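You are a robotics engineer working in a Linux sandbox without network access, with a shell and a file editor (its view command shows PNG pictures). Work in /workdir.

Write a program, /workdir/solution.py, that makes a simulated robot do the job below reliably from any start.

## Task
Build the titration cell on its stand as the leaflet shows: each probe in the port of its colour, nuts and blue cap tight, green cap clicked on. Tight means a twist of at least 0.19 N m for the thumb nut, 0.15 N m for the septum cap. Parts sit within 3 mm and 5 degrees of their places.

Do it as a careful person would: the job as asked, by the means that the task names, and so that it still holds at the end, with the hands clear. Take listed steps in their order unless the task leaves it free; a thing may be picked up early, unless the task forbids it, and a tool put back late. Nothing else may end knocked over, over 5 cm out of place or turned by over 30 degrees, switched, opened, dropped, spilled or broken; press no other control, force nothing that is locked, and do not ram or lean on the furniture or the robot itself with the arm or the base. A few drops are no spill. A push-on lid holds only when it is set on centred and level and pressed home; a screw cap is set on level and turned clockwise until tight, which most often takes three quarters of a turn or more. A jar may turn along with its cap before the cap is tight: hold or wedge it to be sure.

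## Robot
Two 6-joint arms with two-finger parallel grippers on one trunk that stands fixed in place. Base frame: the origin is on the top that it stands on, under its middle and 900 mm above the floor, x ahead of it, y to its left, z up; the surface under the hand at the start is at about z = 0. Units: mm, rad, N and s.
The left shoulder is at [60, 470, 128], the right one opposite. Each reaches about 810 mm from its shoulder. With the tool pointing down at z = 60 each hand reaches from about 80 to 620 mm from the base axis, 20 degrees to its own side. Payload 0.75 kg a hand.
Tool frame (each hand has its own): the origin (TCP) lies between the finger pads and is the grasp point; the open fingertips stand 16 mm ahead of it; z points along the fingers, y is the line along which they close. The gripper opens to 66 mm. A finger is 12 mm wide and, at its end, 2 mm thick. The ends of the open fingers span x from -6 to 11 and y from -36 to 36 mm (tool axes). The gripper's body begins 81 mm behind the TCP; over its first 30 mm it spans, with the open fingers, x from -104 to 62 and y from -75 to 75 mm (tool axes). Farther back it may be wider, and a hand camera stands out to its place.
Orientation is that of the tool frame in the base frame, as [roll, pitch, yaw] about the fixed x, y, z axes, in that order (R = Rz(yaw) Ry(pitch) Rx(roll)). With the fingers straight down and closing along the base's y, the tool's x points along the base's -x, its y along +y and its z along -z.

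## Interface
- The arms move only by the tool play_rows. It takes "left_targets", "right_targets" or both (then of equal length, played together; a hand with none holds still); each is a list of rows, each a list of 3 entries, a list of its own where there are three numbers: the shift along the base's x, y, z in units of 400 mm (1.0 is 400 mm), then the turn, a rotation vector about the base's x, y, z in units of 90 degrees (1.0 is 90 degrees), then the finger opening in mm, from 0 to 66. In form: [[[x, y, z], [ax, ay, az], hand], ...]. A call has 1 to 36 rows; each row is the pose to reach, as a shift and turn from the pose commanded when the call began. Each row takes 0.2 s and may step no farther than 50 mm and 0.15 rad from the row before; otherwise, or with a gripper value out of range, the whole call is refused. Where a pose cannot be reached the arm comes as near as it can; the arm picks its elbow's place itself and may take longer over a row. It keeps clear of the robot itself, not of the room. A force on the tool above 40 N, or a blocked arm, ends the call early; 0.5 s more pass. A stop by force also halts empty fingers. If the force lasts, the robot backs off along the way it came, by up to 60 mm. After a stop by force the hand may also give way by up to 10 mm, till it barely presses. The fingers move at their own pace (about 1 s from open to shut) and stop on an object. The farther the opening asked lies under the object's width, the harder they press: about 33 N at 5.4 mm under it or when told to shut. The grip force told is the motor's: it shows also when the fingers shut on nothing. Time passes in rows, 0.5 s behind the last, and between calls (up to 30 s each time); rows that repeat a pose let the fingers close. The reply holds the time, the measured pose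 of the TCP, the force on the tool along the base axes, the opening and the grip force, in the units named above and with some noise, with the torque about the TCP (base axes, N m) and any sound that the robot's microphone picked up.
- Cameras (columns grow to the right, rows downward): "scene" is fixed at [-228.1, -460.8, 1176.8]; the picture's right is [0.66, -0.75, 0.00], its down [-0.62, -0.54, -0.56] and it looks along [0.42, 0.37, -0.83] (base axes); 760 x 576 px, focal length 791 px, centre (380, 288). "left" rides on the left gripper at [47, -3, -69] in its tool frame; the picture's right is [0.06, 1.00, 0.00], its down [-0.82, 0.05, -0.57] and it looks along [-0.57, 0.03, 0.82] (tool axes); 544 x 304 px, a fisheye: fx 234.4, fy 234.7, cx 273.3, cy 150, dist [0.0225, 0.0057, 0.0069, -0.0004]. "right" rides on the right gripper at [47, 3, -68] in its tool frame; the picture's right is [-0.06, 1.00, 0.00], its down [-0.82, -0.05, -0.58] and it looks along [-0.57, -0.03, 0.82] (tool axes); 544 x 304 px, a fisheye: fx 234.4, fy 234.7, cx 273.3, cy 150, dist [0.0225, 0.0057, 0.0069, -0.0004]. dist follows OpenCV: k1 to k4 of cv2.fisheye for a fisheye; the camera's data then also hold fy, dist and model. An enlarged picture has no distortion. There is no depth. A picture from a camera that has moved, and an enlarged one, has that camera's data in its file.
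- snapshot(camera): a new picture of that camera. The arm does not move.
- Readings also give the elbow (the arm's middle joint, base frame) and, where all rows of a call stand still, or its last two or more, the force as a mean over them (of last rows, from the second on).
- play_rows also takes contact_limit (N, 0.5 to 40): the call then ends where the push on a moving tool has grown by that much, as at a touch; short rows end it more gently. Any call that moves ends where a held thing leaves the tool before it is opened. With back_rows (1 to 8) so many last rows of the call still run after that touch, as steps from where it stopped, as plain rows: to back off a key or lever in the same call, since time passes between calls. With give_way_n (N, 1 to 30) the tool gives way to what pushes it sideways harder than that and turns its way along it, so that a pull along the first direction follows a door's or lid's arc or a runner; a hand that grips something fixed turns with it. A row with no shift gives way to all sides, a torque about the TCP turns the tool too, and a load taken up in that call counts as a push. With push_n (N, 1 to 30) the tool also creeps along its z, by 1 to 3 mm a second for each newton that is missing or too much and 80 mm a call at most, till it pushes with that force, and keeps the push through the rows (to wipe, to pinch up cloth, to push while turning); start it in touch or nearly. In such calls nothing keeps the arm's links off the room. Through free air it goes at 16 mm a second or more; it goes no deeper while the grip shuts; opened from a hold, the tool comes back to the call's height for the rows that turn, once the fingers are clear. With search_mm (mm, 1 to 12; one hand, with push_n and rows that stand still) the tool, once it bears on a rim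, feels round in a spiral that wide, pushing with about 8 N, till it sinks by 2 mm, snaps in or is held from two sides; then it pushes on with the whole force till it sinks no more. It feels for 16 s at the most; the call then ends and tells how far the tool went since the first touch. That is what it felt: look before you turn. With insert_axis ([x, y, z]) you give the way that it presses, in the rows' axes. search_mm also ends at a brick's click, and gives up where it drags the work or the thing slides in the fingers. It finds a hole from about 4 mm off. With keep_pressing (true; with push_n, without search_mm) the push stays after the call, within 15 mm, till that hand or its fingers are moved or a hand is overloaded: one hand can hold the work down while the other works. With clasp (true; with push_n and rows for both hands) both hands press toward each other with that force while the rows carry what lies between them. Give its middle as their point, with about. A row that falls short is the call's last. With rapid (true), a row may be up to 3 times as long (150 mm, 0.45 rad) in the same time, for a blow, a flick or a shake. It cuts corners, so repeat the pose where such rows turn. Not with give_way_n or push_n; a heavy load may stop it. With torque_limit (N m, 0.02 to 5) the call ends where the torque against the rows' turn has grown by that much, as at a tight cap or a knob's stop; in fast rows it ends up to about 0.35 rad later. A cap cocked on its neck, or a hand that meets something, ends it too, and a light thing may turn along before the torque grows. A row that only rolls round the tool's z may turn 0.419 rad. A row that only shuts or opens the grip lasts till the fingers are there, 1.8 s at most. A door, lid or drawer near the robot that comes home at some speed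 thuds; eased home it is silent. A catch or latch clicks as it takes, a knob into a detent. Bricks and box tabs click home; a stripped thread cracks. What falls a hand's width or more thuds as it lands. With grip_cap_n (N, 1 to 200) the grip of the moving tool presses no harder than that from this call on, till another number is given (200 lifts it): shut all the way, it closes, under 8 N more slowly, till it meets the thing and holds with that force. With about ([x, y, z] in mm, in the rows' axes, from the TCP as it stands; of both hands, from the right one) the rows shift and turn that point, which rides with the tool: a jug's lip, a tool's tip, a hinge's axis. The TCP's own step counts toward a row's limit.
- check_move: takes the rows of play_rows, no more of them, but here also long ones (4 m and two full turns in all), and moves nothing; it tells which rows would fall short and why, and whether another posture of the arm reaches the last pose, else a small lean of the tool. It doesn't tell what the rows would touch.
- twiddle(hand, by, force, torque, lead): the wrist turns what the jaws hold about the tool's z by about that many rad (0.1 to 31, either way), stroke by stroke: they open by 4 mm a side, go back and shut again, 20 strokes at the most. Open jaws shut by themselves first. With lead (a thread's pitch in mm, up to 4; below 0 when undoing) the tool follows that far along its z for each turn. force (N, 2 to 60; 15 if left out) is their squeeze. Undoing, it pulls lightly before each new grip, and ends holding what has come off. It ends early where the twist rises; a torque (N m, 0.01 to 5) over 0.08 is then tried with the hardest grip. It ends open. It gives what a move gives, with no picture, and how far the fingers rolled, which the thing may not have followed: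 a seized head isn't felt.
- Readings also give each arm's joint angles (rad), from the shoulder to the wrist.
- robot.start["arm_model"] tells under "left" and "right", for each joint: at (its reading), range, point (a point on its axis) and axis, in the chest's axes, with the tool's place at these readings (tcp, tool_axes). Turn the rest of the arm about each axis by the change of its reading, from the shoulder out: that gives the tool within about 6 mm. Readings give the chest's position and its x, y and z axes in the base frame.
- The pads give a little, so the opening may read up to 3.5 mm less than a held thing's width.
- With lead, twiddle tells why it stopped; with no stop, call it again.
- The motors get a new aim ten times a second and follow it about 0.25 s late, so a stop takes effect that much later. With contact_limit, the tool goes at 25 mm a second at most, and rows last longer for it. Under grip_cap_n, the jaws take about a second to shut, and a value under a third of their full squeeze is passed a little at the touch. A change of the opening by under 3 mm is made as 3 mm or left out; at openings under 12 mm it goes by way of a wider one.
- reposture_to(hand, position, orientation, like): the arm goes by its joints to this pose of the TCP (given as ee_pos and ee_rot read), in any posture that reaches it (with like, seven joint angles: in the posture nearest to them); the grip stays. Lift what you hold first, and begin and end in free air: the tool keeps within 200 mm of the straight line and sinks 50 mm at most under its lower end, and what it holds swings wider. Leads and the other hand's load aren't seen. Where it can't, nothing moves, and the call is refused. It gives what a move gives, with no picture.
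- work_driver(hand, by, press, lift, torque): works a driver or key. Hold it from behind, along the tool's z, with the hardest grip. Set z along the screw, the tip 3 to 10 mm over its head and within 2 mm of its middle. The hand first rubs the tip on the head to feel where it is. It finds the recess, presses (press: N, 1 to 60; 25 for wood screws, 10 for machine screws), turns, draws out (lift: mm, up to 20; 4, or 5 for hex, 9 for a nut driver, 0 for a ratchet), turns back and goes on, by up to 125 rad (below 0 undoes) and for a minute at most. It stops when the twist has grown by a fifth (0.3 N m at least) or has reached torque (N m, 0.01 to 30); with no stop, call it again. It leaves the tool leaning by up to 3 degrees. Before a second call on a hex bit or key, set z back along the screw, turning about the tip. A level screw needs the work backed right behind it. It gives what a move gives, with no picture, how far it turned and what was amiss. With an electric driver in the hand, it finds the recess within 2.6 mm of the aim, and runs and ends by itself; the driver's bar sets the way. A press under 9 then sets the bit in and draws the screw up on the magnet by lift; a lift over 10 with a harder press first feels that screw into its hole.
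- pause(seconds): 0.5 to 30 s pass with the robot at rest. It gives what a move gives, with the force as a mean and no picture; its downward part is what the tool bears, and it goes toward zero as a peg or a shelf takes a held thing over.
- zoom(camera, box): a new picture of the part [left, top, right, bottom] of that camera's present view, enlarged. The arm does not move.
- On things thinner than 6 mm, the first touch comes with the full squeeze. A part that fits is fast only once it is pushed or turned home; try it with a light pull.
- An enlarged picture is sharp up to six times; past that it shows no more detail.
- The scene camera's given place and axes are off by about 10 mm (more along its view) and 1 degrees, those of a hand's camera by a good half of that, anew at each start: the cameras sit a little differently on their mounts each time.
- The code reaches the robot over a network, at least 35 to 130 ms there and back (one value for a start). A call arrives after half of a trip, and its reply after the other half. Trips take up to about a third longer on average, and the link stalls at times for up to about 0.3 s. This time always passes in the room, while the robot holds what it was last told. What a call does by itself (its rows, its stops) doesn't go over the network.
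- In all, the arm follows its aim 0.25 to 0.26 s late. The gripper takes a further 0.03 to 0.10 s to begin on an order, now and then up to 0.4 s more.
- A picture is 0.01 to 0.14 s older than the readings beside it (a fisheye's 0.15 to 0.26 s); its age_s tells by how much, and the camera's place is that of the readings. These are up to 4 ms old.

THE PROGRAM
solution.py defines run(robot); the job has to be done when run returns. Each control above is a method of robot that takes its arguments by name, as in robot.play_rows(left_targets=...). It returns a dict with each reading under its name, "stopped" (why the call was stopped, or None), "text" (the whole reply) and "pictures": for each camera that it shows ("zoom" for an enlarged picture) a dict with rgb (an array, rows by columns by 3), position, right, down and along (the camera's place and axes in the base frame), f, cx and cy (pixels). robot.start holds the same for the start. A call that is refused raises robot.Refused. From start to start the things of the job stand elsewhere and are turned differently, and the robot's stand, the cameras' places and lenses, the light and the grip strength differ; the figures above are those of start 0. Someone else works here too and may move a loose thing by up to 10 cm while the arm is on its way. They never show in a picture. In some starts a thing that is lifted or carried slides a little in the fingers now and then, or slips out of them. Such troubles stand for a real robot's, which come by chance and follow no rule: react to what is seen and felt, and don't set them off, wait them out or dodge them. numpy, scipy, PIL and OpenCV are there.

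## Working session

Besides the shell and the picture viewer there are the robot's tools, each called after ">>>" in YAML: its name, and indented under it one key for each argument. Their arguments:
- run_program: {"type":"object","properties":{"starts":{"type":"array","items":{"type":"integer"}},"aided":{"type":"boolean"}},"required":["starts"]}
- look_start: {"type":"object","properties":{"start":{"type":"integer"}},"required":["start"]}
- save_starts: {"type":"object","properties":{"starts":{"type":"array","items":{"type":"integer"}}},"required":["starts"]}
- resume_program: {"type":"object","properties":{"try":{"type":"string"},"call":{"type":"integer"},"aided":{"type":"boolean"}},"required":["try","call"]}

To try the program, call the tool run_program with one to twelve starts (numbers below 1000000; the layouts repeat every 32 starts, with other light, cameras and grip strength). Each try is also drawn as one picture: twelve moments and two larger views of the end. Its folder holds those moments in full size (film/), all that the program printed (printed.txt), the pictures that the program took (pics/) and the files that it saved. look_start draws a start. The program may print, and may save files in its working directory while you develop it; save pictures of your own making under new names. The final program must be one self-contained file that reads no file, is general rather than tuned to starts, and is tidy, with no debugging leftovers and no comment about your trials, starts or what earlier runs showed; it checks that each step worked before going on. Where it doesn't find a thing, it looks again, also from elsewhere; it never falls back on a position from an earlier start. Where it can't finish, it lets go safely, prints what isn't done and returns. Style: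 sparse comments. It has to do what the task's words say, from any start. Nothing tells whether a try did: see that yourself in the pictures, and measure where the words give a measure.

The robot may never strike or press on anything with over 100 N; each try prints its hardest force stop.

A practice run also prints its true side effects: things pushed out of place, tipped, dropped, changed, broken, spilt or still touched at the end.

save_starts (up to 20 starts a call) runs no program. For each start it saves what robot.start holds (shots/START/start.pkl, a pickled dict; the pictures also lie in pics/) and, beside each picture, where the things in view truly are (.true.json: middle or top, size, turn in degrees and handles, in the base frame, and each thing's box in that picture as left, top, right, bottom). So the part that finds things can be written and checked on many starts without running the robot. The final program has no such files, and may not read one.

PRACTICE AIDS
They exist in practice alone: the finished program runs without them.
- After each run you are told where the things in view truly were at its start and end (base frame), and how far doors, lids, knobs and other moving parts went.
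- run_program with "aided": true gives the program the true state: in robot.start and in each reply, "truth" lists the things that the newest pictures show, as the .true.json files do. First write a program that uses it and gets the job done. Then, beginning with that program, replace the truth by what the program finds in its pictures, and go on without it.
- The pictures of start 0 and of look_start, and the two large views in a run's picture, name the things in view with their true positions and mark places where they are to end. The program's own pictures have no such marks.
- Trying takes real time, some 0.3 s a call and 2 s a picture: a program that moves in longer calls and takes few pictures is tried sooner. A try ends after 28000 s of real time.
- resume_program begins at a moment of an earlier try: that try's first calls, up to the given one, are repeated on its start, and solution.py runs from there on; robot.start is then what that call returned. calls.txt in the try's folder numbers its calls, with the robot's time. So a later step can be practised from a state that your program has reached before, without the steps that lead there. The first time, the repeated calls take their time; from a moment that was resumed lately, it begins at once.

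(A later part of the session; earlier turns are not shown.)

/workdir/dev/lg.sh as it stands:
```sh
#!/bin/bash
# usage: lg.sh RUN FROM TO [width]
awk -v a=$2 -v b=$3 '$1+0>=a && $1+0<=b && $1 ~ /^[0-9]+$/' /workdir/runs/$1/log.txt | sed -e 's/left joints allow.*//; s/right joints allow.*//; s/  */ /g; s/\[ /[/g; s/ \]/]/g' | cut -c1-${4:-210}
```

>>> run_program:
  starts: [3,4,17,15,0,14]
  aided: true

```text
start 3: the program ran to its end; ended at 1393 s after 836 calls; force stops 0; side effects: none; picture: runs/032_start3/film.png
truly, at the start (base frame, mm): cell stirrer stand middle [709.0, -124.0, 77.0], turned -100.0 degrees; centring ring middle [390.0, -239.0, 8.0], turned -123.0 degrees; glass titration cell middle [736.0, -301.0, 41.0], turned -177.0 degrees; stirring cross middle [487.0, -179.0, 6.0], turned -105.0 degrees; seal ring middle [583.0, -406.0, 6.0], turned 101.0 degrees; cell head middle [418.0, -394.0, 16.0], turned 174.0 degrees; rubber septum middle [539.0, 89.0, 11.0], turned -127.0 degrees; drying tube middle [483.0, 142.0, 101.0], turned 83.0 degrees; platinum electrode middle [495.0, 241.0, 67.0], turned 83.0 degrees; dosing tip middle [489.0, 192.0, 63.0], turned 83.0 degrees; drain tube middle [476.0, 92.0, 63.0], turned 83.0 degrees; thumb nut middle [553.0, -113.0, 9.0], turned 96.0 degrees; thumb nut middle [377.0, 204.0, 9.0], turned -38.0 degrees; thumb nut middle [461.0, -50.0, 9.0], turned 37.0 degrees; septum cap middle [392.0, -33.0, 11.0], turned 78.0 degrees; vent cap middle [396.0, -109.0, 10.0], turned 50.0 degrees
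truly, at the end (base frame, mm): cell stirrer stand middle [485.0, -392.0, 77.0], turned -106.0 degrees; centring ring middle [485.0, -393.0, 46.0], turned -128.0 degrees; glass titration cell middle [485.0, -394.0, 79.0], turned 7.0 degrees; stirring cross middle [485.0, -394.0, 48.0], turned 162.0 degrees; seal ring middle [484.0, -394.0, 119.0], turned 80.0 degrees; cell head middle [497.0, -396.0, 141.0], turned -107.0 degrees; rubber septum middle [485.0, -393.0, 157.0], turned -172.0 degrees; drying tube middle [511.0, -379.0, 166.0], turned 45.0 degrees; platinum electrode middle [499.0, -419.0, 132.0], turned 124.0 degrees; dosing tip middle [470.0, -366.0, 128.0], turned 28.0 degrees; drain tube middle [458.0, -407.0, 128.0], turned 45.0 degrees; thumb nut middle [548.0, -411.0, 148.0], turned 51.0 degrees; thumb nut middle [437.0, -438.0, 147.0], turned 167.0 degrees; thumb nut middle [469.0, -328.0, 148.0], turned 65.0 degrees; septum cap middle [485.0, -393.0, 156.0], turned 13.0 degrees; vent cap middle [511.0, -379.0, 207.0], turned 20.0 degrees
The cell is built.
calls 836 cpu 50 real 2631

start 4: the program ran to its end; ended at 1682 s after 968 calls; force stops 1, the hardest at 40 N; side effects: none; picture: runs/032_start4/film.png
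truly, at the start (base frame, mm): cell stirrer stand middle [545.0, -100.0, 77.0], turned 90.0 degrees; centring ring middle [384.0, -143.0, 8.0], turned 30.0 degrees; glass titration cell middle [423.0, -276.0, 41.0], turned 153.0 degrees; stirring cross middle [703.0, 65.0, 6.0], turned -68.0 degrees; seal ring middle [677.0, -423.0, 6.0], turned 115.0 degrees; cell head middle [442.0, -458.0, 16.0], turned 134.0 degrees; rubber septum middle [417.0, -12.0, 7.0], turned 1.0 degrees; drying tube middle [430.0, 120.0, 101.0], turned 90.0 degrees; platinum electrode middle [430.0, 220.0, 67.0], turned 90.0 degrees; dosing tip middle [430.0, 170.0, 63.0], turned 90.0 degrees; drain tube middle [430.0, 70.0, 63.0], turned 90.0 degrees; thumb nut middle [643.0, -265.0, 9.0], turned -146.0 degrees; thumb nut middle [558.0, 267.0, 13.0], turned -103.0 degrees; thumb nut middle [382.0, 353.0, 9.0], turned -107.0 degrees; septum cap middle [316.0, 136.0, 11.0], turned 75.0 degrees; vent cap middle [356.0, -49.0, 10.0], turned 63.0 degrees
truly, at the end (base frame, mm): cell stirrer stand middle [435.0, -254.0, 77.0], turned 142.0 degrees; centring ring middle [436.0, -254.0, 46.0], turned 34.0 degrees; glass titration cell middle [435.0, -255.0, 79.0], turned 168.0 degrees; stirring cross middle [435.0, -254.0, 48.0], turned 171.0 degrees; cell head middle [427.0, -264.0, 141.0], turned 142.0 degrees; rubber septum middle [434.0, -254.0, 157.0], turned -4.0 degrees; drying tube middle [438.0, -284.0, 166.0], turned 54.0 degrees; platinum electrode middle [404.0, -258.0, 132.0], turned 67.0 degrees; dosing tip middle [464.0, -251.0, 128.0], turned 22.0 degrees; drain tube middle [431.0, -225.0, 128.0], turned 117.0 degrees; thumb nut middle [394.0, -306.0, 148.0], turned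 39.0 degrees; thumb nut middle [500.0, -263.0, 148.0], turned -3.0 degrees; thumb nut middle [410.0, -193.0, 147.0], turned -34.0 degrees; septum cap middle [434.0, -254.0, 157.0], turned 8.0 degrees; vent cap middle [438.0, -284.0, 207.0], turned 27.0 degrees
The cell is built.
calls 968 cpu 60 real 3131

start 17: the program ran to its end; ended at 1605 s after 932 calls; force stops 1, the hardest at 40 N; side effects: none; picture: runs/032_start17/film.png
truly, at the start (base frame, mm): cell stirrer stand middle [646.0, 14.0, 77.0], turned 2.0 degrees; centring ring middle [390.0, -155.0, 8.0], turned -38.0 degrees; glass titration cell middle [724.0, -181.0, 41.0], turned 43.0 degrees; stirring cross middle [397.0, -1.0, 6.0], turned 56.0 degrees; seal ring middle [692.0, -381.0, 6.0], turned -107.0 degrees; cell head middle [406.0, -414.0, 16.0], turned -41.0 degrees; rubber septum middle [534.0, 336.0, 11.0], turned 38.0 degrees; drying tube middle [430.0, 220.0, 101.0], turned 90.0 degrees; platinum electrode middle [430.0, 320.0, 67.0], turned 90.0 degrees; dosing tip middle [430.0, 270.0, 63.0], turned 90.0 degrees; drain tube middle [430.0, 170.0, 63.0], turned 90.0 degrees; thumb nut middle [221.0, 225.0, 9.0], turned 45.0 degrees; thumb nut middle [459.0, -11.0, 9.0], turned -65.0 degrees; thumb nut middle [511.0, 125.0, 13.0], turned -103.0 degrees; septum cap middle [568.0, 473.0, 11.0], turned -162.0 degrees; vent cap middle [315.0, 326.0, 10.0], turned -88.0 degrees
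truly, at the end (base frame, mm): cell stirrer stand middle [418.0, -202.0, 77.0], turned 10.0 degrees; centring ring middle [418.0, -202.0, 46.0], turned -45.0 degrees; glass titration cell middle [418.0, -203.0, 79.0], turned 172.0 degrees; stirring cross middle [418.0, -202.0, 48.0], turned -21.0 degrees; seal ring middle [418.0, -203.0, 119.0], turned -83.0 degrees; cell head middle [415.0, -190.0, 141.0], turned 9.0 degrees; rubber septum middle [417.0, -203.0, 157.0], turned -29.0 degrees; drying tube middle [393.0, -185.0, 166.0], turned 71.0 degrees; platinum electrode middle [434.0, -178.0, 132.0], turned 84.0 degrees; dosing tip middle [400.0, -226.0, 128.0], turned 41.0 degrees; drain tube middle [441.0, -220.0, 128.0], turned 166.0 degrees; thumb nut middle [480.0, -225.0, 147.0], turned -138.0 degrees; thumb nut middle [367.0, -244.0, 148.0], turned 102.0 degrees; thumb nut middle [406.0, -137.0, 148.0], turned -31.0 degrees; septum cap middle [417.0, -202.0, 156.0], turned 88.0 degrees; vent cap middle [393.0, -185.0, 207.0], turned 46.0 degrees
The cell is built.
calls 932 cpu 51 real 2702

start 15: the program ran to its end; ended at 417 s after 274 calls; force stops 0; side effects: none; picture: runs/032_start15/film.png
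truly, at the start (base frame, mm): cell stirrer stand middle [730.0, -148.0, 77.0], turned -104.0 degrees; centring ring middle [428.0, -310.0, 8.0], turned -75.0 degrees; glass titration cell middle [390.0, -163.0, 41.0], turned 54.0 degrees; stirring cross middle [621.0, 217.0, 9.0], turned 142.0 degrees; seal ring middle [677.0, -441.0, 6.0], turned -108.0 degrees; cell head middle [470.0, -523.0, 16.0], turned -146.0 degrees; rubber septum middle [583.0, -138.0, 7.0], turned -115.0 degrees; drying tube middle [416.0, 117.0, 101.0], turned 87.0 degrees; platinum electrode middle [421.0, 217.0, 67.0], turned 87.0 degrees; dosing tip middle [418.0, 167.0, 63.0], turned 87.0 degrees; drain tube middle [414.0, 67.0, 63.0], turned 87.0 degrees; thumb nut middle [556.0, 342.0, 9.0], turned 84.0 degrees; thumb nut middle [505.0, 253.0, 13.0], turned -43.0 degrees; thumb nut middle [656.0, 125.0, 9.0], turned -2.0 degrees; septum cap middle [471.0, 153.0, 15.0], turned 5.0 degrees; vent cap middle [448.0, 335.0, 10.0], turned 79.0 degrees
truly, at the end (base frame, mm): cell stirrer stand middle [478.0, -276.0, 77.0], turned -128.0 degrees; centring ring middle [478.0, -275.0, 46.0], turned -90.0 degrees; glass titration cell middle [478.0, -285.0, 87.0], turned 52.0 degrees; stirring cross middle [621.0, 217.0, 9.0], turned 142.0 degrees; seal ring middle [677.0, -441.0, 6.0], turned -108.0 degrees; cell head middle [470.0, -523.0, 16.0], turned -146.0 degrees; rubber septum middle [403.0, -79.0, 7.0], turned -101.0 degrees; drying tube middle [416.0, 117.0, 101.0], turned 87.0 degrees; platinum electrode middle [421.0, 217.0, 67.0], turned 87.0 degrees; dosing tip middle [418.0, 167.0, 63.0], turned 87.0 degrees; drain tube middle [414.0, 67.0, 63.0], turned 87.0 degrees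; thumb nut middle [556.0, 342.0, 9.0], turned 84.0 degrees; thumb nut middle [505.0, 253.0, 13.0], turned -43.0 degrees; thumb nut middle [656.0, 125.0, 9.0], turned -2.0 degrees; septum cap middle [471.0, 153.0, 15.0], turned 5.0 degrees; vent cap middle [448.0, 335.0, 10.0], turned 79.0 degrees
Stopped: the fingers missed the glass
Not done: glass, cross, seal ring, head, nut, nut, nut, septum, blue cap, drain tube, dosing tip, electrode, drying tube, green cap
calls 274 cpu 21 real 542

start 0: the program ran to its end; ended at 1403 s after 799 calls; force stops 0; side effects: none; picture: runs/032_start0/film.png
truly, at the start (base frame, mm): cell stirrer stand middle [424.0, 162.0, 77.0], turned 167.0 degrees; centring ring middle [255.0, 153.0, 8.0], turned -71.0 degrees; glass titration cell middle [170.0, 322.0, 41.0], turned -117.0 degrees; stirring cross middle [361.0, -236.0, 8.0], turned -178.0 degrees; seal ring middle [299.0, 481.0, 6.0], turned 94.0 degrees; cell head middle [473.0, 504.0, 16.0], turned 111.0 degrees; rubber septum middle [184.0, -289.0, 7.0], turned -110.0 degrees; drying tube middle [412.0, -74.0, 101.0], turned -93.0 degrees; platinum electrode middle [407.0, -174.0, 67.0], turned -93.0 degrees; dosing tip middle [409.0, -124.0, 63.0], turned -93.0 degrees; drain tube middle [414.0, -24.0, 63.0], turned -93.0 degrees; thumb nut middle [262.0, -265.0, 9.0], turned 75.0 degrees; thumb nut middle [605.0, -212.0, 9.0], turned 133.0 degrees; thumb nut middle [355.0, -156.0, 13.0], turned 99.0 degrees; septum cap middle [290.0, 41.0, 13.0], turned -113.0 degrees; vent cap middle [71.0, -138.0, 10.0], turned 128.0 degrees
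truly, at the end (base frame, mm): cell stirrer stand middle [422.0, 163.0, 77.0], turned 166.0 degrees; centring ring middle [422.0, 161.0, 46.0], turned -59.0 degrees; glass titration cell middle [422.0, 161.0, 79.0], turned -131.0 degrees; stirring cross middle [421.0, 160.0, 48.0], turned -12.0 degrees; seal ring middle [422.0, 161.0, 119.0], turned 72.0 degrees; cell head middle [418.0, 150.0, 141.0], turned 166.0 degrees; rubber septum middle [421.0, 162.0, 157.0], turned -17.0 degrees; drying tube middle [437.0, 137.0, 166.0], turned -74.0 degrees; platinum electrode middle [395.0, 147.0, 132.0], turned -59.0 degrees; dosing tip middle [447.0, 178.0, 128.0], turned -139.0 degrees; drain tube middle [405.0, 188.0, 128.0], turned 19.0 degrees; thumb nut middle [374.0, 208.0, 147.0], turned -35.0 degrees; thumb nut middle [485.0, 181.0, 148.0], turned -69.0 degrees; thumb nut middle [406.0, 99.0, 148.0], turned -171.0 degrees; septum cap middle [421.0, 162.0, 156.0], turned -98.0 degrees; vent cap middle [436.0, 137.0, 207.0], turned 123.0 degrees
The cell is built.
calls 799 cpu 38 real 2534

start 14: the program ran to its end; ended at 1350 s after 762 calls; force stops 0; side effects: none; picture: runs/032_start14/film.png
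truly, at the start (base frame, mm): cell stirrer stand middle [321.0, 176.0, 77.0], turned -68.0 degrees; centring ring middle [437.0, 347.0, 8.0], turned -90.0 degrees; glass titration cell middle [101.0, 228.0, 41.0], turned 155.0 degrees; stirring cross middle [505.0, -5.0, 6.0], turned -17.0 degrees; seal ring middle [251.0, 469.0, 6.0], turned 71.0 degrees; cell head middle [425.0, 501.0, 16.0], turned -101.0 degrees; rubber septum middle [507.0, -217.0, 7.0], turned -33.0 degrees; drying tube middle [420.0, -70.0, 101.0], turned -90.0 degrees; platinum electrode middle [420.0, -170.0, 67.0], turned -90.0 degrees; dosing tip middle [420.0, -120.0, 63.0], turned -90.0 degrees; drain tube middle [420.0, -20.0, 63.0], turned -90.0 degrees; thumb nut middle [460.0, 76.0, 9.0], turned -7.0 degrees; thumb nut middle [410.0, 41.0, 9.0], turned 175.0 degrees; thumb nut middle [195.0, -128.0, 9.0], turned 3.0 degrees; septum cap middle [174.0, 7.0, 11.0], turned 161.0 degrees; vent cap middle [403.0, -263.0, 10.0], turned -137.0 degrees
truly, at the end (base frame, mm): cell stirrer stand middle [320.0, 179.0, 77.0], turned -68.0 degrees; centring ring middle [320.0, 178.0, 46.0], turned -116.0 degrees; glass titration cell middle [320.0, 178.0, 79.0], turned -158.0 degrees; stirring cross middle [319.0, 178.0, 48.0], turned 171.0 degrees; seal ring middle [321.0, 178.0, 119.0], turned 51.0 degrees; cell head middle [332.0, 183.0, 141.0], turned -68.0 degrees; rubber septum middle [320.0, 179.0, 157.0], turned 154.0 degrees; drying tube middle [332.0, 206.0, 166.0], turned -82.0 degrees; platinum electrode middle [348.0, 168.0, 132.0], turned -68.0 degrees; dosing tip middle [293.0, 190.0, 128.0], turned -53.0 degrees; drain tube middle [309.0, 151.0, 128.0], turned -131.0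 degrees; thumb nut middle [381.0, 204.0, 148.0], turned 53.0 degrees; thumb nut middle [268.0, 219.0, 148.0], turned -22.0 degrees; thumb nut middle [311.0, 113.0, 147.0], turned 124.0 degrees; septum cap middle [320.0, 179.0, 156.0], turned 170.0 degrees; vent cap middle [332.0, 206.0, 207.0], turned -70.0 degrees
The cell is built.
calls 762 cpu 38 real 2542
```

```bash
cd /workdir && dev/sm.sh 032_start15 032_start4 032_start17 032_start3 032_start0 032_start14
```

```text
== 032_start15: Stopped: the fingers missed the glass Not done: glass, cross, seal ring, head, nut, nut, nut, septum, blue cap, drain tube, dosing tip, electrode, drying tube, green cap calls 274 cpu 21 real 542 
[40 DRAG [ 57. -33.] [-270. -120.] ['centring ring', 'glass', 'septum'] [ 731. -151.] -104]; 40 centring ring r0 s0.6; 62 glass r0 s-0.2; 87 septum r24 s-0.1 [125 DRAG [ 57. -33.] [-180. -75.] [] [ 651. -200.] -117] [138 DRAG [ 57. -33.] [-90. -30.] [] [ 567. -244.] -123]; 151 centring ring r12 e-1 s-1.5 <-+ t0.2 a0.6 z-0.9>; 175 glass r0 e8 s8.6 <-. t0.0 a0.0 z4.3>; 200 glass r0 [207 trouble the fingers missed the glass]; 207 glass r0 [218 trouble the fingers missed the glass]; 218 glass r0 [226 trouble the fingers missed the glass]; 226 glass r0 [229 trouble the glass was not where it had been]; 229 glass r0 [236 trouble the fingers missed the glass]; 236 glass r0 [245 trouble the fingers missed the glass]; 245 glass r0 [253 trouble the fingers missed the glass]; 253 glass r0 [263 trouble the fingers missed the glass]; 263 glass r0 [271 trouble the fingers missed the glass] [271 SKIPPED glass the fingers missed the glass]
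== 032_start4: The cell is built. calls 968 cpu 60 real 3131 
[40 DRAG [ 0. 66.] [ -75. -210.] ['head', 'centring ring', 'glass'] [544. -94.] 91]; 40 head r0 [47 FIND head] [48 trouble the head was not where it had been] [48 DRAG [ 0. 66.] [ -75. -210.] ['centring ring', 'glass'] [545. -94.] 91]; 48 centring ring r0 s-0.1; 68 glass r0 s0.5 [108 DRAG [ 0. 66.] [-45. -90.] [] [ 496. -166.] 128]; 121 centring ring r12 e-1 s-1.5 <++ t0.1 a0.8 z-1.2>; 145 glass r0 e-1 s-1.8 <+. t0.2 a1.6 z-0.9>; 178 cross l73* [193 trouble the fingers missed the cross]; 193 cross l76* [207 trouble the fingers missed the cross]; 207 cross l79* [217 trouble stopped in row 8 (left hand): the force on the tool passed its limit at 40 N (the ]; 217 cross l114* [223 FIND cross] [239 trouble the cross was not where it had been]; 239 cross l73* s0.6; 264 cross r13 [271 trouble the cross was not where it had been]; 271 cross r13 s0.8 <+. t0.2 a0.3 z-0.2>; 293 seal ring r12 e1 s-1.4 <++ t0.1 a0.7 z-1.0>; 314 head r0 e-0 s-0.7 <++ t0.1 a0.3 z-0.8>; 339 nut r24 e1 s-2.0; 357 nut r0 T5.55 F; 396 nut l33 s-0.6; 418 nut r0 e-1 s-2.7; 441 nut r0 T5.55 F; 481 nut l33 s0.3; 505 nut r0 e3 s-0.5 T5.55 F; 560 nut r0 T1.42 T; 611 nut r0 T0.02 T; 626 nut r0 T0.00 T; 640 nut r0 T0.09 T; 661 septum r24 e1 s0.7 <++ t0.8 a0.5 z-0.3>; 684 blue cap l33 s0.3; 708 blue cap r0 e4 s0.0 T1.40 F; 743 blue cap r0 T0.70 T; 761 green cap l12 e0 s-0.6; 783 rack l0; 795 dosing tip r33 e1 s0.0 <++ t0.3 a0.1 z0.1>; 824 drain tube r12 e1 s0.2 <++ t0.2 a0.2 z-0.1>; 847 drying tube r12 e-0 s-0.1 <++ t0.5 a0.5 z0.0>; 871 electrode r45 e0 s-0.4 <++ t0.3 a0.1 z0.1>; 894 green cap l24 e-0 s-4.0; 923 green cap r12 e3 HEARD:snap | stops s-0.8 <++ t0.4 a0.3 z0.2>; 951 rack l0
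== 032_start17: The cell is built. calls 932 cpu 51 real 2702 
[39 DRAG [-57. -33.] [-195. -270.] ['centring ring', 'nut'] [646. 16.] 3]; 39 centring ring r0 s1.5; 60 nut r24 s2.2 [98 DRAG [-57. -33.] [-150. -135.] [] [573. -62.] 17] [111 DRAG [-57. -33.] [-90. -75.] [] [ 510. -125.] 11]; 124 centring ring r12 e-1 s-1.1 <++ t0.2 a0.5 z-1.1>; 148 glass r51* s2.0; 169 glass r0 e6 s1.1 <+. t0.2 a0.9 z-0.4>; 205 cross r12 s0.0; 227 cross r13 s-1.4 <+. t0.3 a0.8 z-0.6>; 250 seal ring r24 e1 s-1.1 <++ t0.2 a0.3 z-1.0>; 273 head r0 e1 s-1.0 <++ t0.2 a0.3 z-0.7>; 295 nut l45 e5 e1 s-2.1; 319 nut r0 T5.55 F; 360 nut r0 e2 s-1.6; 380 nut r0 T5.55 F; 420 nut l12 [429 FIND nut] [430 trouble the nut was not where it had been]; 430 nut l45 s0.7; 454 nut r0 e-2 s-1.8 T5.55 F; 511 nut r0 T0.98 T; 539 nut r0 T0.20 T; 560 nut r0 T0.45 T; 589 nut r0 [598 trouble the fingers found nothing to turn]; 600 nut r0 T0.10 T; 623 septum l24 s-0.5; 648 septum r0 e3 s3.2 <++ t0.3 a0.3 z-0.3>; 673 blue cap l12 s0.3; 696 blue cap r0 e7 s3.4 T1.40 F; 732 blue cap r0 T0.68 T; 747 rack l0; 761 dosing tip r33 e1 s-0.2 <++ t0.1 a0.5 z-0.1>; 788 electrode r45 e-0 s-0.1 <+- t0.2 a0.0 z-0.4>; 814 drain tube r12 e4 s0.3 <++ t0.1 a0.2 z0.0>; 840 drying tube r24 e1 s0.2 <++ t0.2 a0.4 z0.0>; 865 green cap l24 e1 [886 trouble stopped in row 11 (left hand): the force on the tool passed its limit at 40 N (the] s-1.8; 888 green cap r12 e2 HEARD:snap | stops s-3.5 <++ t0.2 a0.1 z0.1>; 914 rack l0
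== 032_start3: The cell is built. calls 836 cpu 50 real 2631 
[40 DRAG [ 57. -33.] [-210. -300.] ['head', 'seal ring', 'glass'] [ 706. -129.] -100]; 40 head r0 s0.4; 59 seal ring r0 s0.1; 81 glass r40 s1.3 [126 DRAG [ 57. -33.] [-150. -180.] [] [ 639. -223.] -98] [139 DRAG [ 57. -33.] [-90. -75.] [] [ 566. -315.] -101]; 152 centring ring r12 e-1 s-1.0 <-+ t0.2 a0.7 z-0.6>; 175 glass r0 e10 s10.2 <+. t0.3 a1.5 z0.3>; 200 cross r13 s1.1 <+. t0.3 a1.1 z0.1>; 224 seal ring r0 e2 s-0.7 <++ t0.2 a1.5 z-0.2>; 245 head r0 e1 s-0.6 <++ t0.3 a0.4 z-0.5>; 268 nut r12 e3 s0.1; 287 nut r0 T5.55 F; 326 nut r12 e2 s-1.8; 347 nut r0 T5.55 F; 388 nut l0 s0.7; 409 nut r0 e1 s-0.9 T5.55 F; 464 nut r0 T0.80 T; 489 nut r0 T0.31 T; 512 nut r0 T0.55 T; 544 nut r0 T0.06 T; 562 septum l32* s0.2; 584 septum r0 e1 s0.4 <++ t0.3 a0.7 z-0.2>; 609 blue cap r12 e6 s2.5; 628 blue cap r0 T1.40 F; 647 blue cap r0 T0.64 T; 663 green cap r0 e0 s-1.8; 684 rack l0; 701 drain tube r12 e1 s-0.4 <++ t0.1 a0.4 z0.1>; 727 drying tube r12 e-0 s-0.3 <++ t0.2 a0.3 z0.1>; 750 dosing tip r33 e1 s-0.5 <++ t0.2 a0.2 z0.1>; 772 electrode r40 e1 s-0.5 <++ t0.3 a0.5 z-0.2>; 798 green cap r0 e3 HEARD:snap s-0.1 <++ t0.3 a0.3 z0.3>; 819 rack l0
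== 032_start0: The cell is built. calls 799 cpu 38 real 2534 
; 39 centring ring l12 e-1 s-0.8 <++ t0.1 a0.4 z-0.2>; 63 glass l0 e5 s4.6 <+. t0.1 a0.4 z-0.4>; 91 cross r0 s1.0; 111 cross l13 s-0.5 <+. t0.3 a1.2 z0.1>; 142 seal ring l0 e0 s-1.0 <++ t0.2 a0.6 z-0.7>; 163 head l0 e1 s-1.0 <++ t0.1 a0.7 z-0.5>; 185 nut l40 e1 s-2.5; 204 nut l0 T5.55 F; 243 nut r12 s-0.8; 265 nut l12 e1 s-1.6; 287 nut l0 T5.55 F; 326 nut r0 s-0.5; 349 nut l12 e2 s-1.5; 371 nut l0 T5.55 F; 410 nut l0 T0.87 T; 429 nut l0 T0.34 T; 455 nut l0 T0.26 T; 484 nut l0 T0.01 T; 498 septum r0 s-0.4; 519 septum l12 e1 s-0.8 <++ t0.2 a0.4 z-0.4>; 545 blue cap l0 e8 s6.0; 566 blue cap l0 T1.40 F; 585 blue cap l0 T0.64 T; 601 rack r0; 617 drying tube l12 e5 s-0.3 <++ t0.1 a0.4 z-0.2>; 646 drain tube l0 e1 s-0.6 <++ t0.3 a1.1 z-0.1>; 673 dosing tip l24 e2 s-0.7 <++ t0.2 a0.4 z-0.0>; 698 electrode l40 e1 s-0.5 <++ t0.6 a0.3 z0.0>; 725 green cap r24 e-1 s-3.0; 750 green cap l12 e2 HEARD:snap s-0.2 <++ t0.1 a0.2 z0.2>; 779 rack r0
== 032_start14: The cell is built. calls 762 cpu 38 real 2542 
; 40 centring ring l12 [47 trouble the centring ring has slipped out of the fingers] [47 FIND centring ring]; 48 centring ring l12 e-0 s-0.5 <++ t0.1 a0.7 z-0.5>; 73 glass l0 e0 s-0.5 <+. t0.3 a1.0 z-0.6>; 100 cross l34* s-0.6; 122 cross l13 s-0.3 <+. t0.3 a1.7 z-0.1>; 149 seal ring l0 e2 s-0.1 <+. t0.3 a1.2 z-0.5>; 173 head l0 e1 s0.1 <++ t0.2 a0.4 z-0.3>; 197 nut l0 e1 s-1.1 T5.55 F; 248 nut l12 e3 s-0.6; 268 nut l0 T5.55 F; 307 nut l24 e2 s-0.7; 328 nut l0 T5.55 F; 367 nut l0 T0.84 T; 390 nut l0 T0.20 T; 415 nut l0 T0.39 T; 446 nut l0 T0.51 T; 466 septum r33 s2.2; 490 septum l24 e2 s-0.1 <+. t0.4 a0.4 z-0.3>; 521 blue cap l12 e6 s0.9; 539 blue cap l0 T1.40 F; 560 blue cap l0 T0.71 T; 576 rack r0; 593 dosing tip l33 e1 s0.5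 <+- t0.1 a0.1 z0.4>; 618 electrode l40 e1 s0.6 <++ t0.2 a0.3 z-0.1>; 641 drain tube l12 e0 s0.1 <+- t0.2 a0.2 z0.3>; 666 drying tube l24 e1 s0.7 <+. t0.2 a0.1 z0.3>; 691 green cap r0 e1 s-1.7; 716 green cap l12 e2 HEARD:snap s-1.9 <+. t0.1 a0.2 z-0.2>; 744 rack r0
```

View /workdir/runs/032_start15/film.png

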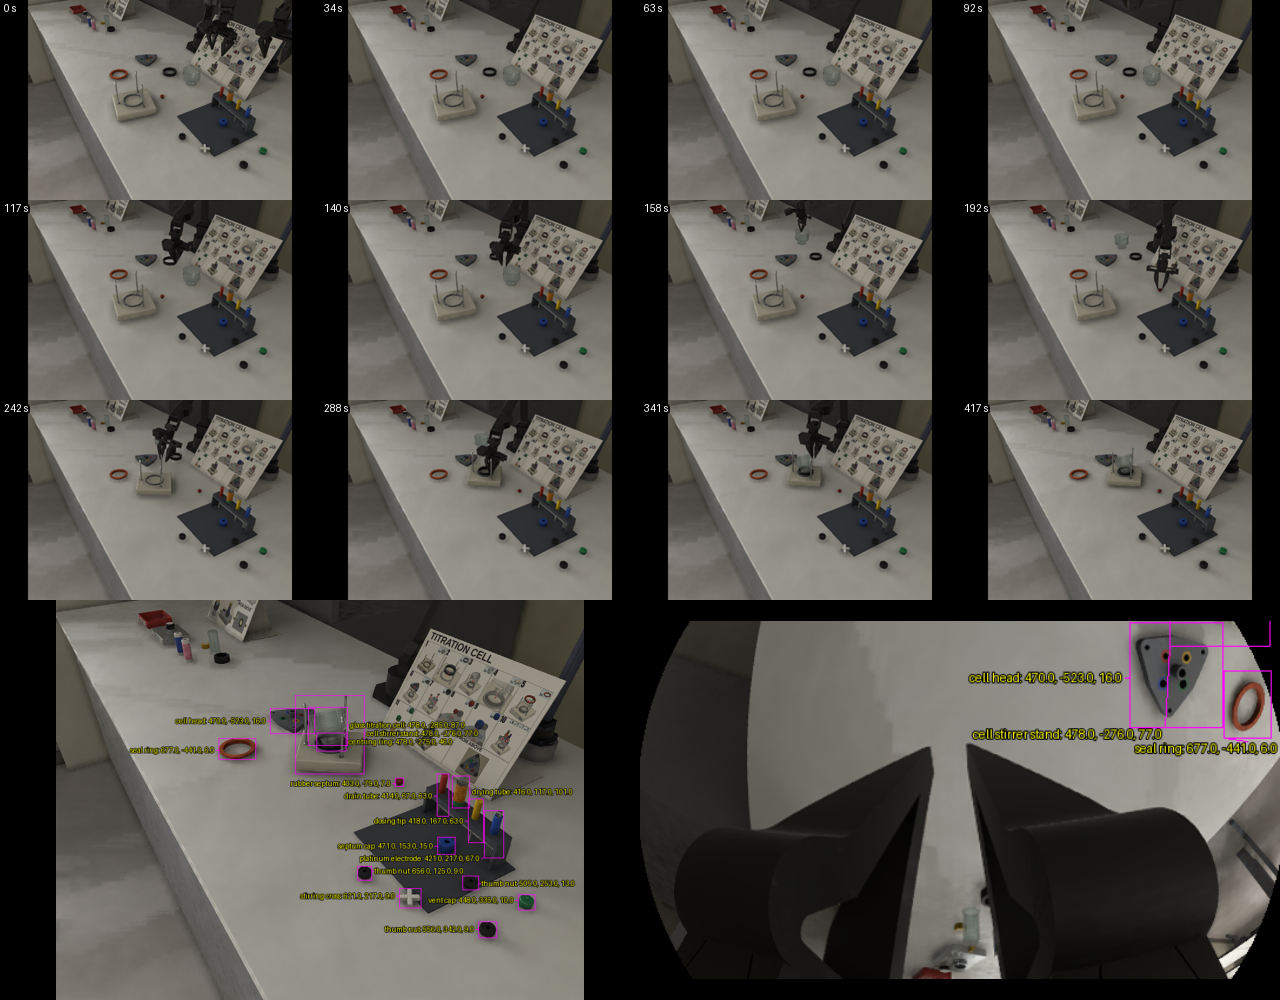

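```bash
cd /workdir && dev/lg.sh 032_start15 175 220 230
```

```text
175 # s f3774 head96/1 cent82/1 stan66/4
175 centring ring true [477. -276. 46.] tilt0 z[38.0, 54.0] est-true [2. -2.2 -0.2] | stand e [1.3 -2.8 1.2]
175 ended [(False, True), (True, False)] [-0.19 -0.09 116.21 -0.18 -0.55 -0.93]
175 STEP glass real 391 cpu 18
175 PICK glass right slope 0 [292. -614. 41.]
176 . play r 23 t298 p [313.2 -568.8 135.2] F [5.2 -2.9 1.5] Mz 0.02 q-0.01 w 21.50 0.00 
177 # r f361 fing100/0 glas97/5
177 glass true [292. -612. 41.] tilt0 z[0.0, 82.0] est-true [0.7 -2.7 0.3] | stand e [1.3 -3. 1.2]
178 . play r 5 t300 p [316.8 -568.4 106.4] F [-0.2 -0.8 3.2] Mz -0.03 q-0.00 w 21.50 0.10 
179 # r f322 fing100/0 glas96/0
179 glass true [292. -612. 41.] tilt0 z[0.0, 82.0] est-true [0.7 -2.7 0.3] | stand e [1.3 -3. 1.2]
180 . play r 6 t302 p [315.5 -570.3 73.9] F [0.4 0.7 2.4] Mz 0.03 q-0.00 w 21.50 0.00 
181 . play r 1 t303 p [315.3 -570.2 73.4] F [1.1 -0.7 4.2] Mz -0.01 q0.01 w 2.60 33.20 
181 PLACE glass [479.3 -278.93 38.69]
182 . play r 7 t305 p [314.3 -568.1 132.4] F [-0.1 0.9 -4.7] Mz 0.00 q0.01 w 2.60 33.10 
183 # s f661 rack100/0 head74/0 elec88/0 drai100/0 dosi100/0 seal100/0 dryi80/0 cent86/0 blue98/0 gree100/0 nut100/0 nut100/0 nut83/0 sept97/0 stan54/0 cros94/0
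183 glass true [288. -611. 100.] tilt1 z[58.0, 142.0] est-true [3.1 -2.5 0.2] inhand [0.1 -0. 0.6 0.4 0.9 0.7] | stand e [1.3 -3. 1.2]
184 . play r 26 t311 p [451.5 -241.8 242.4] F [-8. -4.5 -6.3] Mz -0.05 q-0.15 w 2.60 32.60 
185 # r f258 rack100/0!(14) head100/0 cent47/3!(30) blue9/1!(42) sept100/0 stan64/3 glas51/2!(40)
185 glass true [476. -279. 209.] tilt0 z[167.0, 250.0] est-true [4.2 -1.5 0.1] inhand [0.1 -0. 0.6 0.3 0.9 0.7] | stand e [1.3 -3. 1.2]
186 # r f219 rack93/1 head97/0 drai89/0 dryi76/0 cent65/8 blue29/4!(86) gree98/4 nut1/0!(22) sept100/2 stan51/0 glas66/5
186 glass true [476. -279. 209.] tilt0 z[167.0, 250.0] est-true [4.6 -8. -4.1] inhand [-3.5 -0.4 0.7 0.3 -8.2 -3.3] | stand e [1.3 -3. 1.2]
187 . play r 13 t315 p [453.9 -232.5 166.3] F [0.7 0. 0.4] Mz 0.02 q-0.09 w 2.60 32.90 
188 # r f261 sept99/0 stan62/0 glas72/1
188 glass true [475. -270. 129.] tilt4 z[84.0, 174.0] est-true [3.5 -8.2 -4.2] inhand [-4.4 -0. 0.6 -0.2 -9.4 -3.4] | stand e [1.3 -3. 1.2]
189 . play r 4 t317 p [455.5 -232. 148.] F [0.8 0. 1.3] Mz 0.04 q-0.07 w 2.60 32.80 
190 # s f2443 head97/0 cent56/0 sept100/0 stan47/0
190 glass true [476. -270. 110.] tilt4 z[64.0, 156.0] est-true [2.8 -7.8 -4.4] inhand [-4.4 -0. 0.6 -0.2 -9.4 -3.4] | stand e [1.3 -3. 1.2]
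191 # r f228 rack88/1 blue98/0 nut57/2 nut92/0 sept100/0 stan63/0 glas69/2
191 glass true [476. -270. 110.] tilt4 z[64.0, 156.0] est-true [2.6 -7.9 -4.2] inhand [-4.7 -0.1 0.6 -0.2 -9.8 -3.2] | stand e [1.3 -3. 1.2]
192 . play r 3 t318 p [456.3 -232.9 141.6] F [0.5 0.3 0.4] Mz 0.04 q-0.07 w 2.60 32.90 
193 . play r 5 t320 p [456.6 -232.8 132.5] F [0.4 -0.1 1.8] Mz 0.03 q-0.07 w 2.60 32.80 
194 . play r 5 t321 p [457.7 -229.7 129.9] F [2.7 2.8 14.8] Mz -0.05 q-0.07 w 3.00 33.20 
194 entered 8.04
195 . play r 4 t323 p [457.4 -229.6 129.8] F [0.6 0.7 10.] Mz -0.05 q-0.06 w 3.00 33.30 
195 seated 8.60
196 . play r 2 t324 p [457.6 -230.1 130.1] F [2.6 1.2 3.7] Mz -0.03 q-0.06 w 3.00 33.20 
197 . play r 1 t325 p [457.5 -230.1 130.3] F [-0.9 -1.1 -2.8] Mz 0.00 q-0.06 w 10.70 0.00 
198 . play r 11 t328 p [457.6 -231.1 244.7] F [-8.4 -4.6 -4.6] Mz 0.00 q-0.03 w 10.70 0.00 
199 # r f344 fing100/0 head100/0!(7) seal88/0 stan67/0 glas21/1!(100)
199 glass true [479. -284. 88.] tilt31 z[18.0, 157.0] est-true [0.3 5. -4.3] | stand e [1.3 -3. 1.3]
200 # s f2666 head95/0 stan52/0
200 glass true [479. -284. 88.] tilt31 z[18.0, 157.0] est-true [0.3 5. -4.3] | stand e [1.3 -3. 1.3]
200 ended [(False, True), (False, False)] [0. 0. 127.09 0. 0. 4.3]
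200 PICK glass right slope 0 [479. -279. 84.]
201 . play r 7 t330 p [455.2 -236.2 180.1] F [1.9 0.8 2.1] Mz 0.03 q-0.04 w 10.70 0.10 
202 # r f384 fing91/0 seal94/1 stan59/0 glas28/2!(73)
202 glass true [479. -284. 88.] tilt31 z[18.0, 157.0] est-true [0.3 5. -4.3] | stand e [1.3 -3. 1.3]
203 . play r 5 t332 p [455.8 -235.5 151.5] F [1.4 1.3 3.1] Mz 0.04 q-0.04 w 10.70 0.00 
204 # r f326 fing94/1 seal89/0 stan64/1 glas28/7!(68)
204 glass true [479. -284. 88.] tilt31 z[18.0, 157.0] est-true [0.3 5. -4.2] | stand e [1.3 -3. 1.3]
205 . play r 6 t334 p [456.3 -236.7 118.5] F [0.7 0.5 3.6] Mz 0.01 q-0.04 w 10.70 0.10 
206 . play r 1 t335 p [456.4 -237.6 117.7] F [1.1 0.2 1.5] Mz 0.03 q-0.04 w 0.00 25.80 
207 . play r 1 t336 p [456.1 -237.2 116.7] F [-3. -0.6 1.] Mz 0.02 q-0.04 w 11.80 0.00 
207 trouble the fingers missed the glass
207 PICK glass right slope 0 [479. -279. 84.]
208 . play r 7 t338 p [455.2 -237.3 176.1] F [0.6 0.5 -4.] Mz -0.03 q-0.04 w 11.80 0.10 
209 . play r 3 t339 p [455.1 -235.9 177.3] F [1.7 1.5 -2.5] Mz 0.02 q-0.04 w 11.80 0.10 
210 # r f376 fing93/1 seal92/0 stan56/1 glas40/4!(78)
210 glass true [478. -284. 87.] tilt29 z[20.0, 155.0] est-true [1.3 5. -3.2] | stand e [1.3 -2.9 1.3]
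211 . play r 4 t341 p [455.5 -235.8 152.1] F [1.2 0.6 2.6] Mz -0.01 q-0.04 w 11.80 0.10 
212 # r f327 fing94/1 seal91/0 stan61/0 glas31/3!(73)
212 glass true [478. -284. 87.] tilt29 z[20.0, 155.0] est-true [1.3 5.1 -3.2] | stand e [1.3 -2.9 1.3]
213 . play r 6 t343 p [454.6 -235.8 119.6] F [1. 1.1 2.7] Mz 0.01 q-0.04 w 11.80 0.00 
214 . play r 3 t344 p [454.7 -236.3 118.4] F [-7.3 -3. -2.] Mz -0.02 q-0.04 w 11.80 0.10 
215 . play r 3 t345 p [455.1 -236. 117.6] F [8.5 4.9 0.4] Mz -0.02 q-0.04 w 11.80 0.00 
216 . play r 3 t346 p [455.6 -235.9 117.8] F [7.4 4.7 0.7] Mz 0.04 q-0.04 w 11.80 0.00 
217 . play r 1 t347 p [455.6 -236.3 118.] F [2. 0.4 -2.4] Mz 0.00 q-0.04 w 0.00 26.10 
218 . play r 1 t348 p [455.3 -236.5 118.3] F [1.3 1.9 -1.7] Mz -0.03 q-0.04 w 11.80 0.00 
218 trouble the fingers missed the glass
218 PICK glass right slope 0 [479. -279. 84.]
219 . play r 7 t350 p [455.3 -236.6 177.8] F [-0.5 -0.9 -4.8] Mz -0.03 q-0.03 w 11.80 0.00 
220 . play r 3 t352 p [455.7 -236.4 177.9] F [7.7 4.1 1.9] Mz 0.02 q-0.03 w 11.80 0.00 
```

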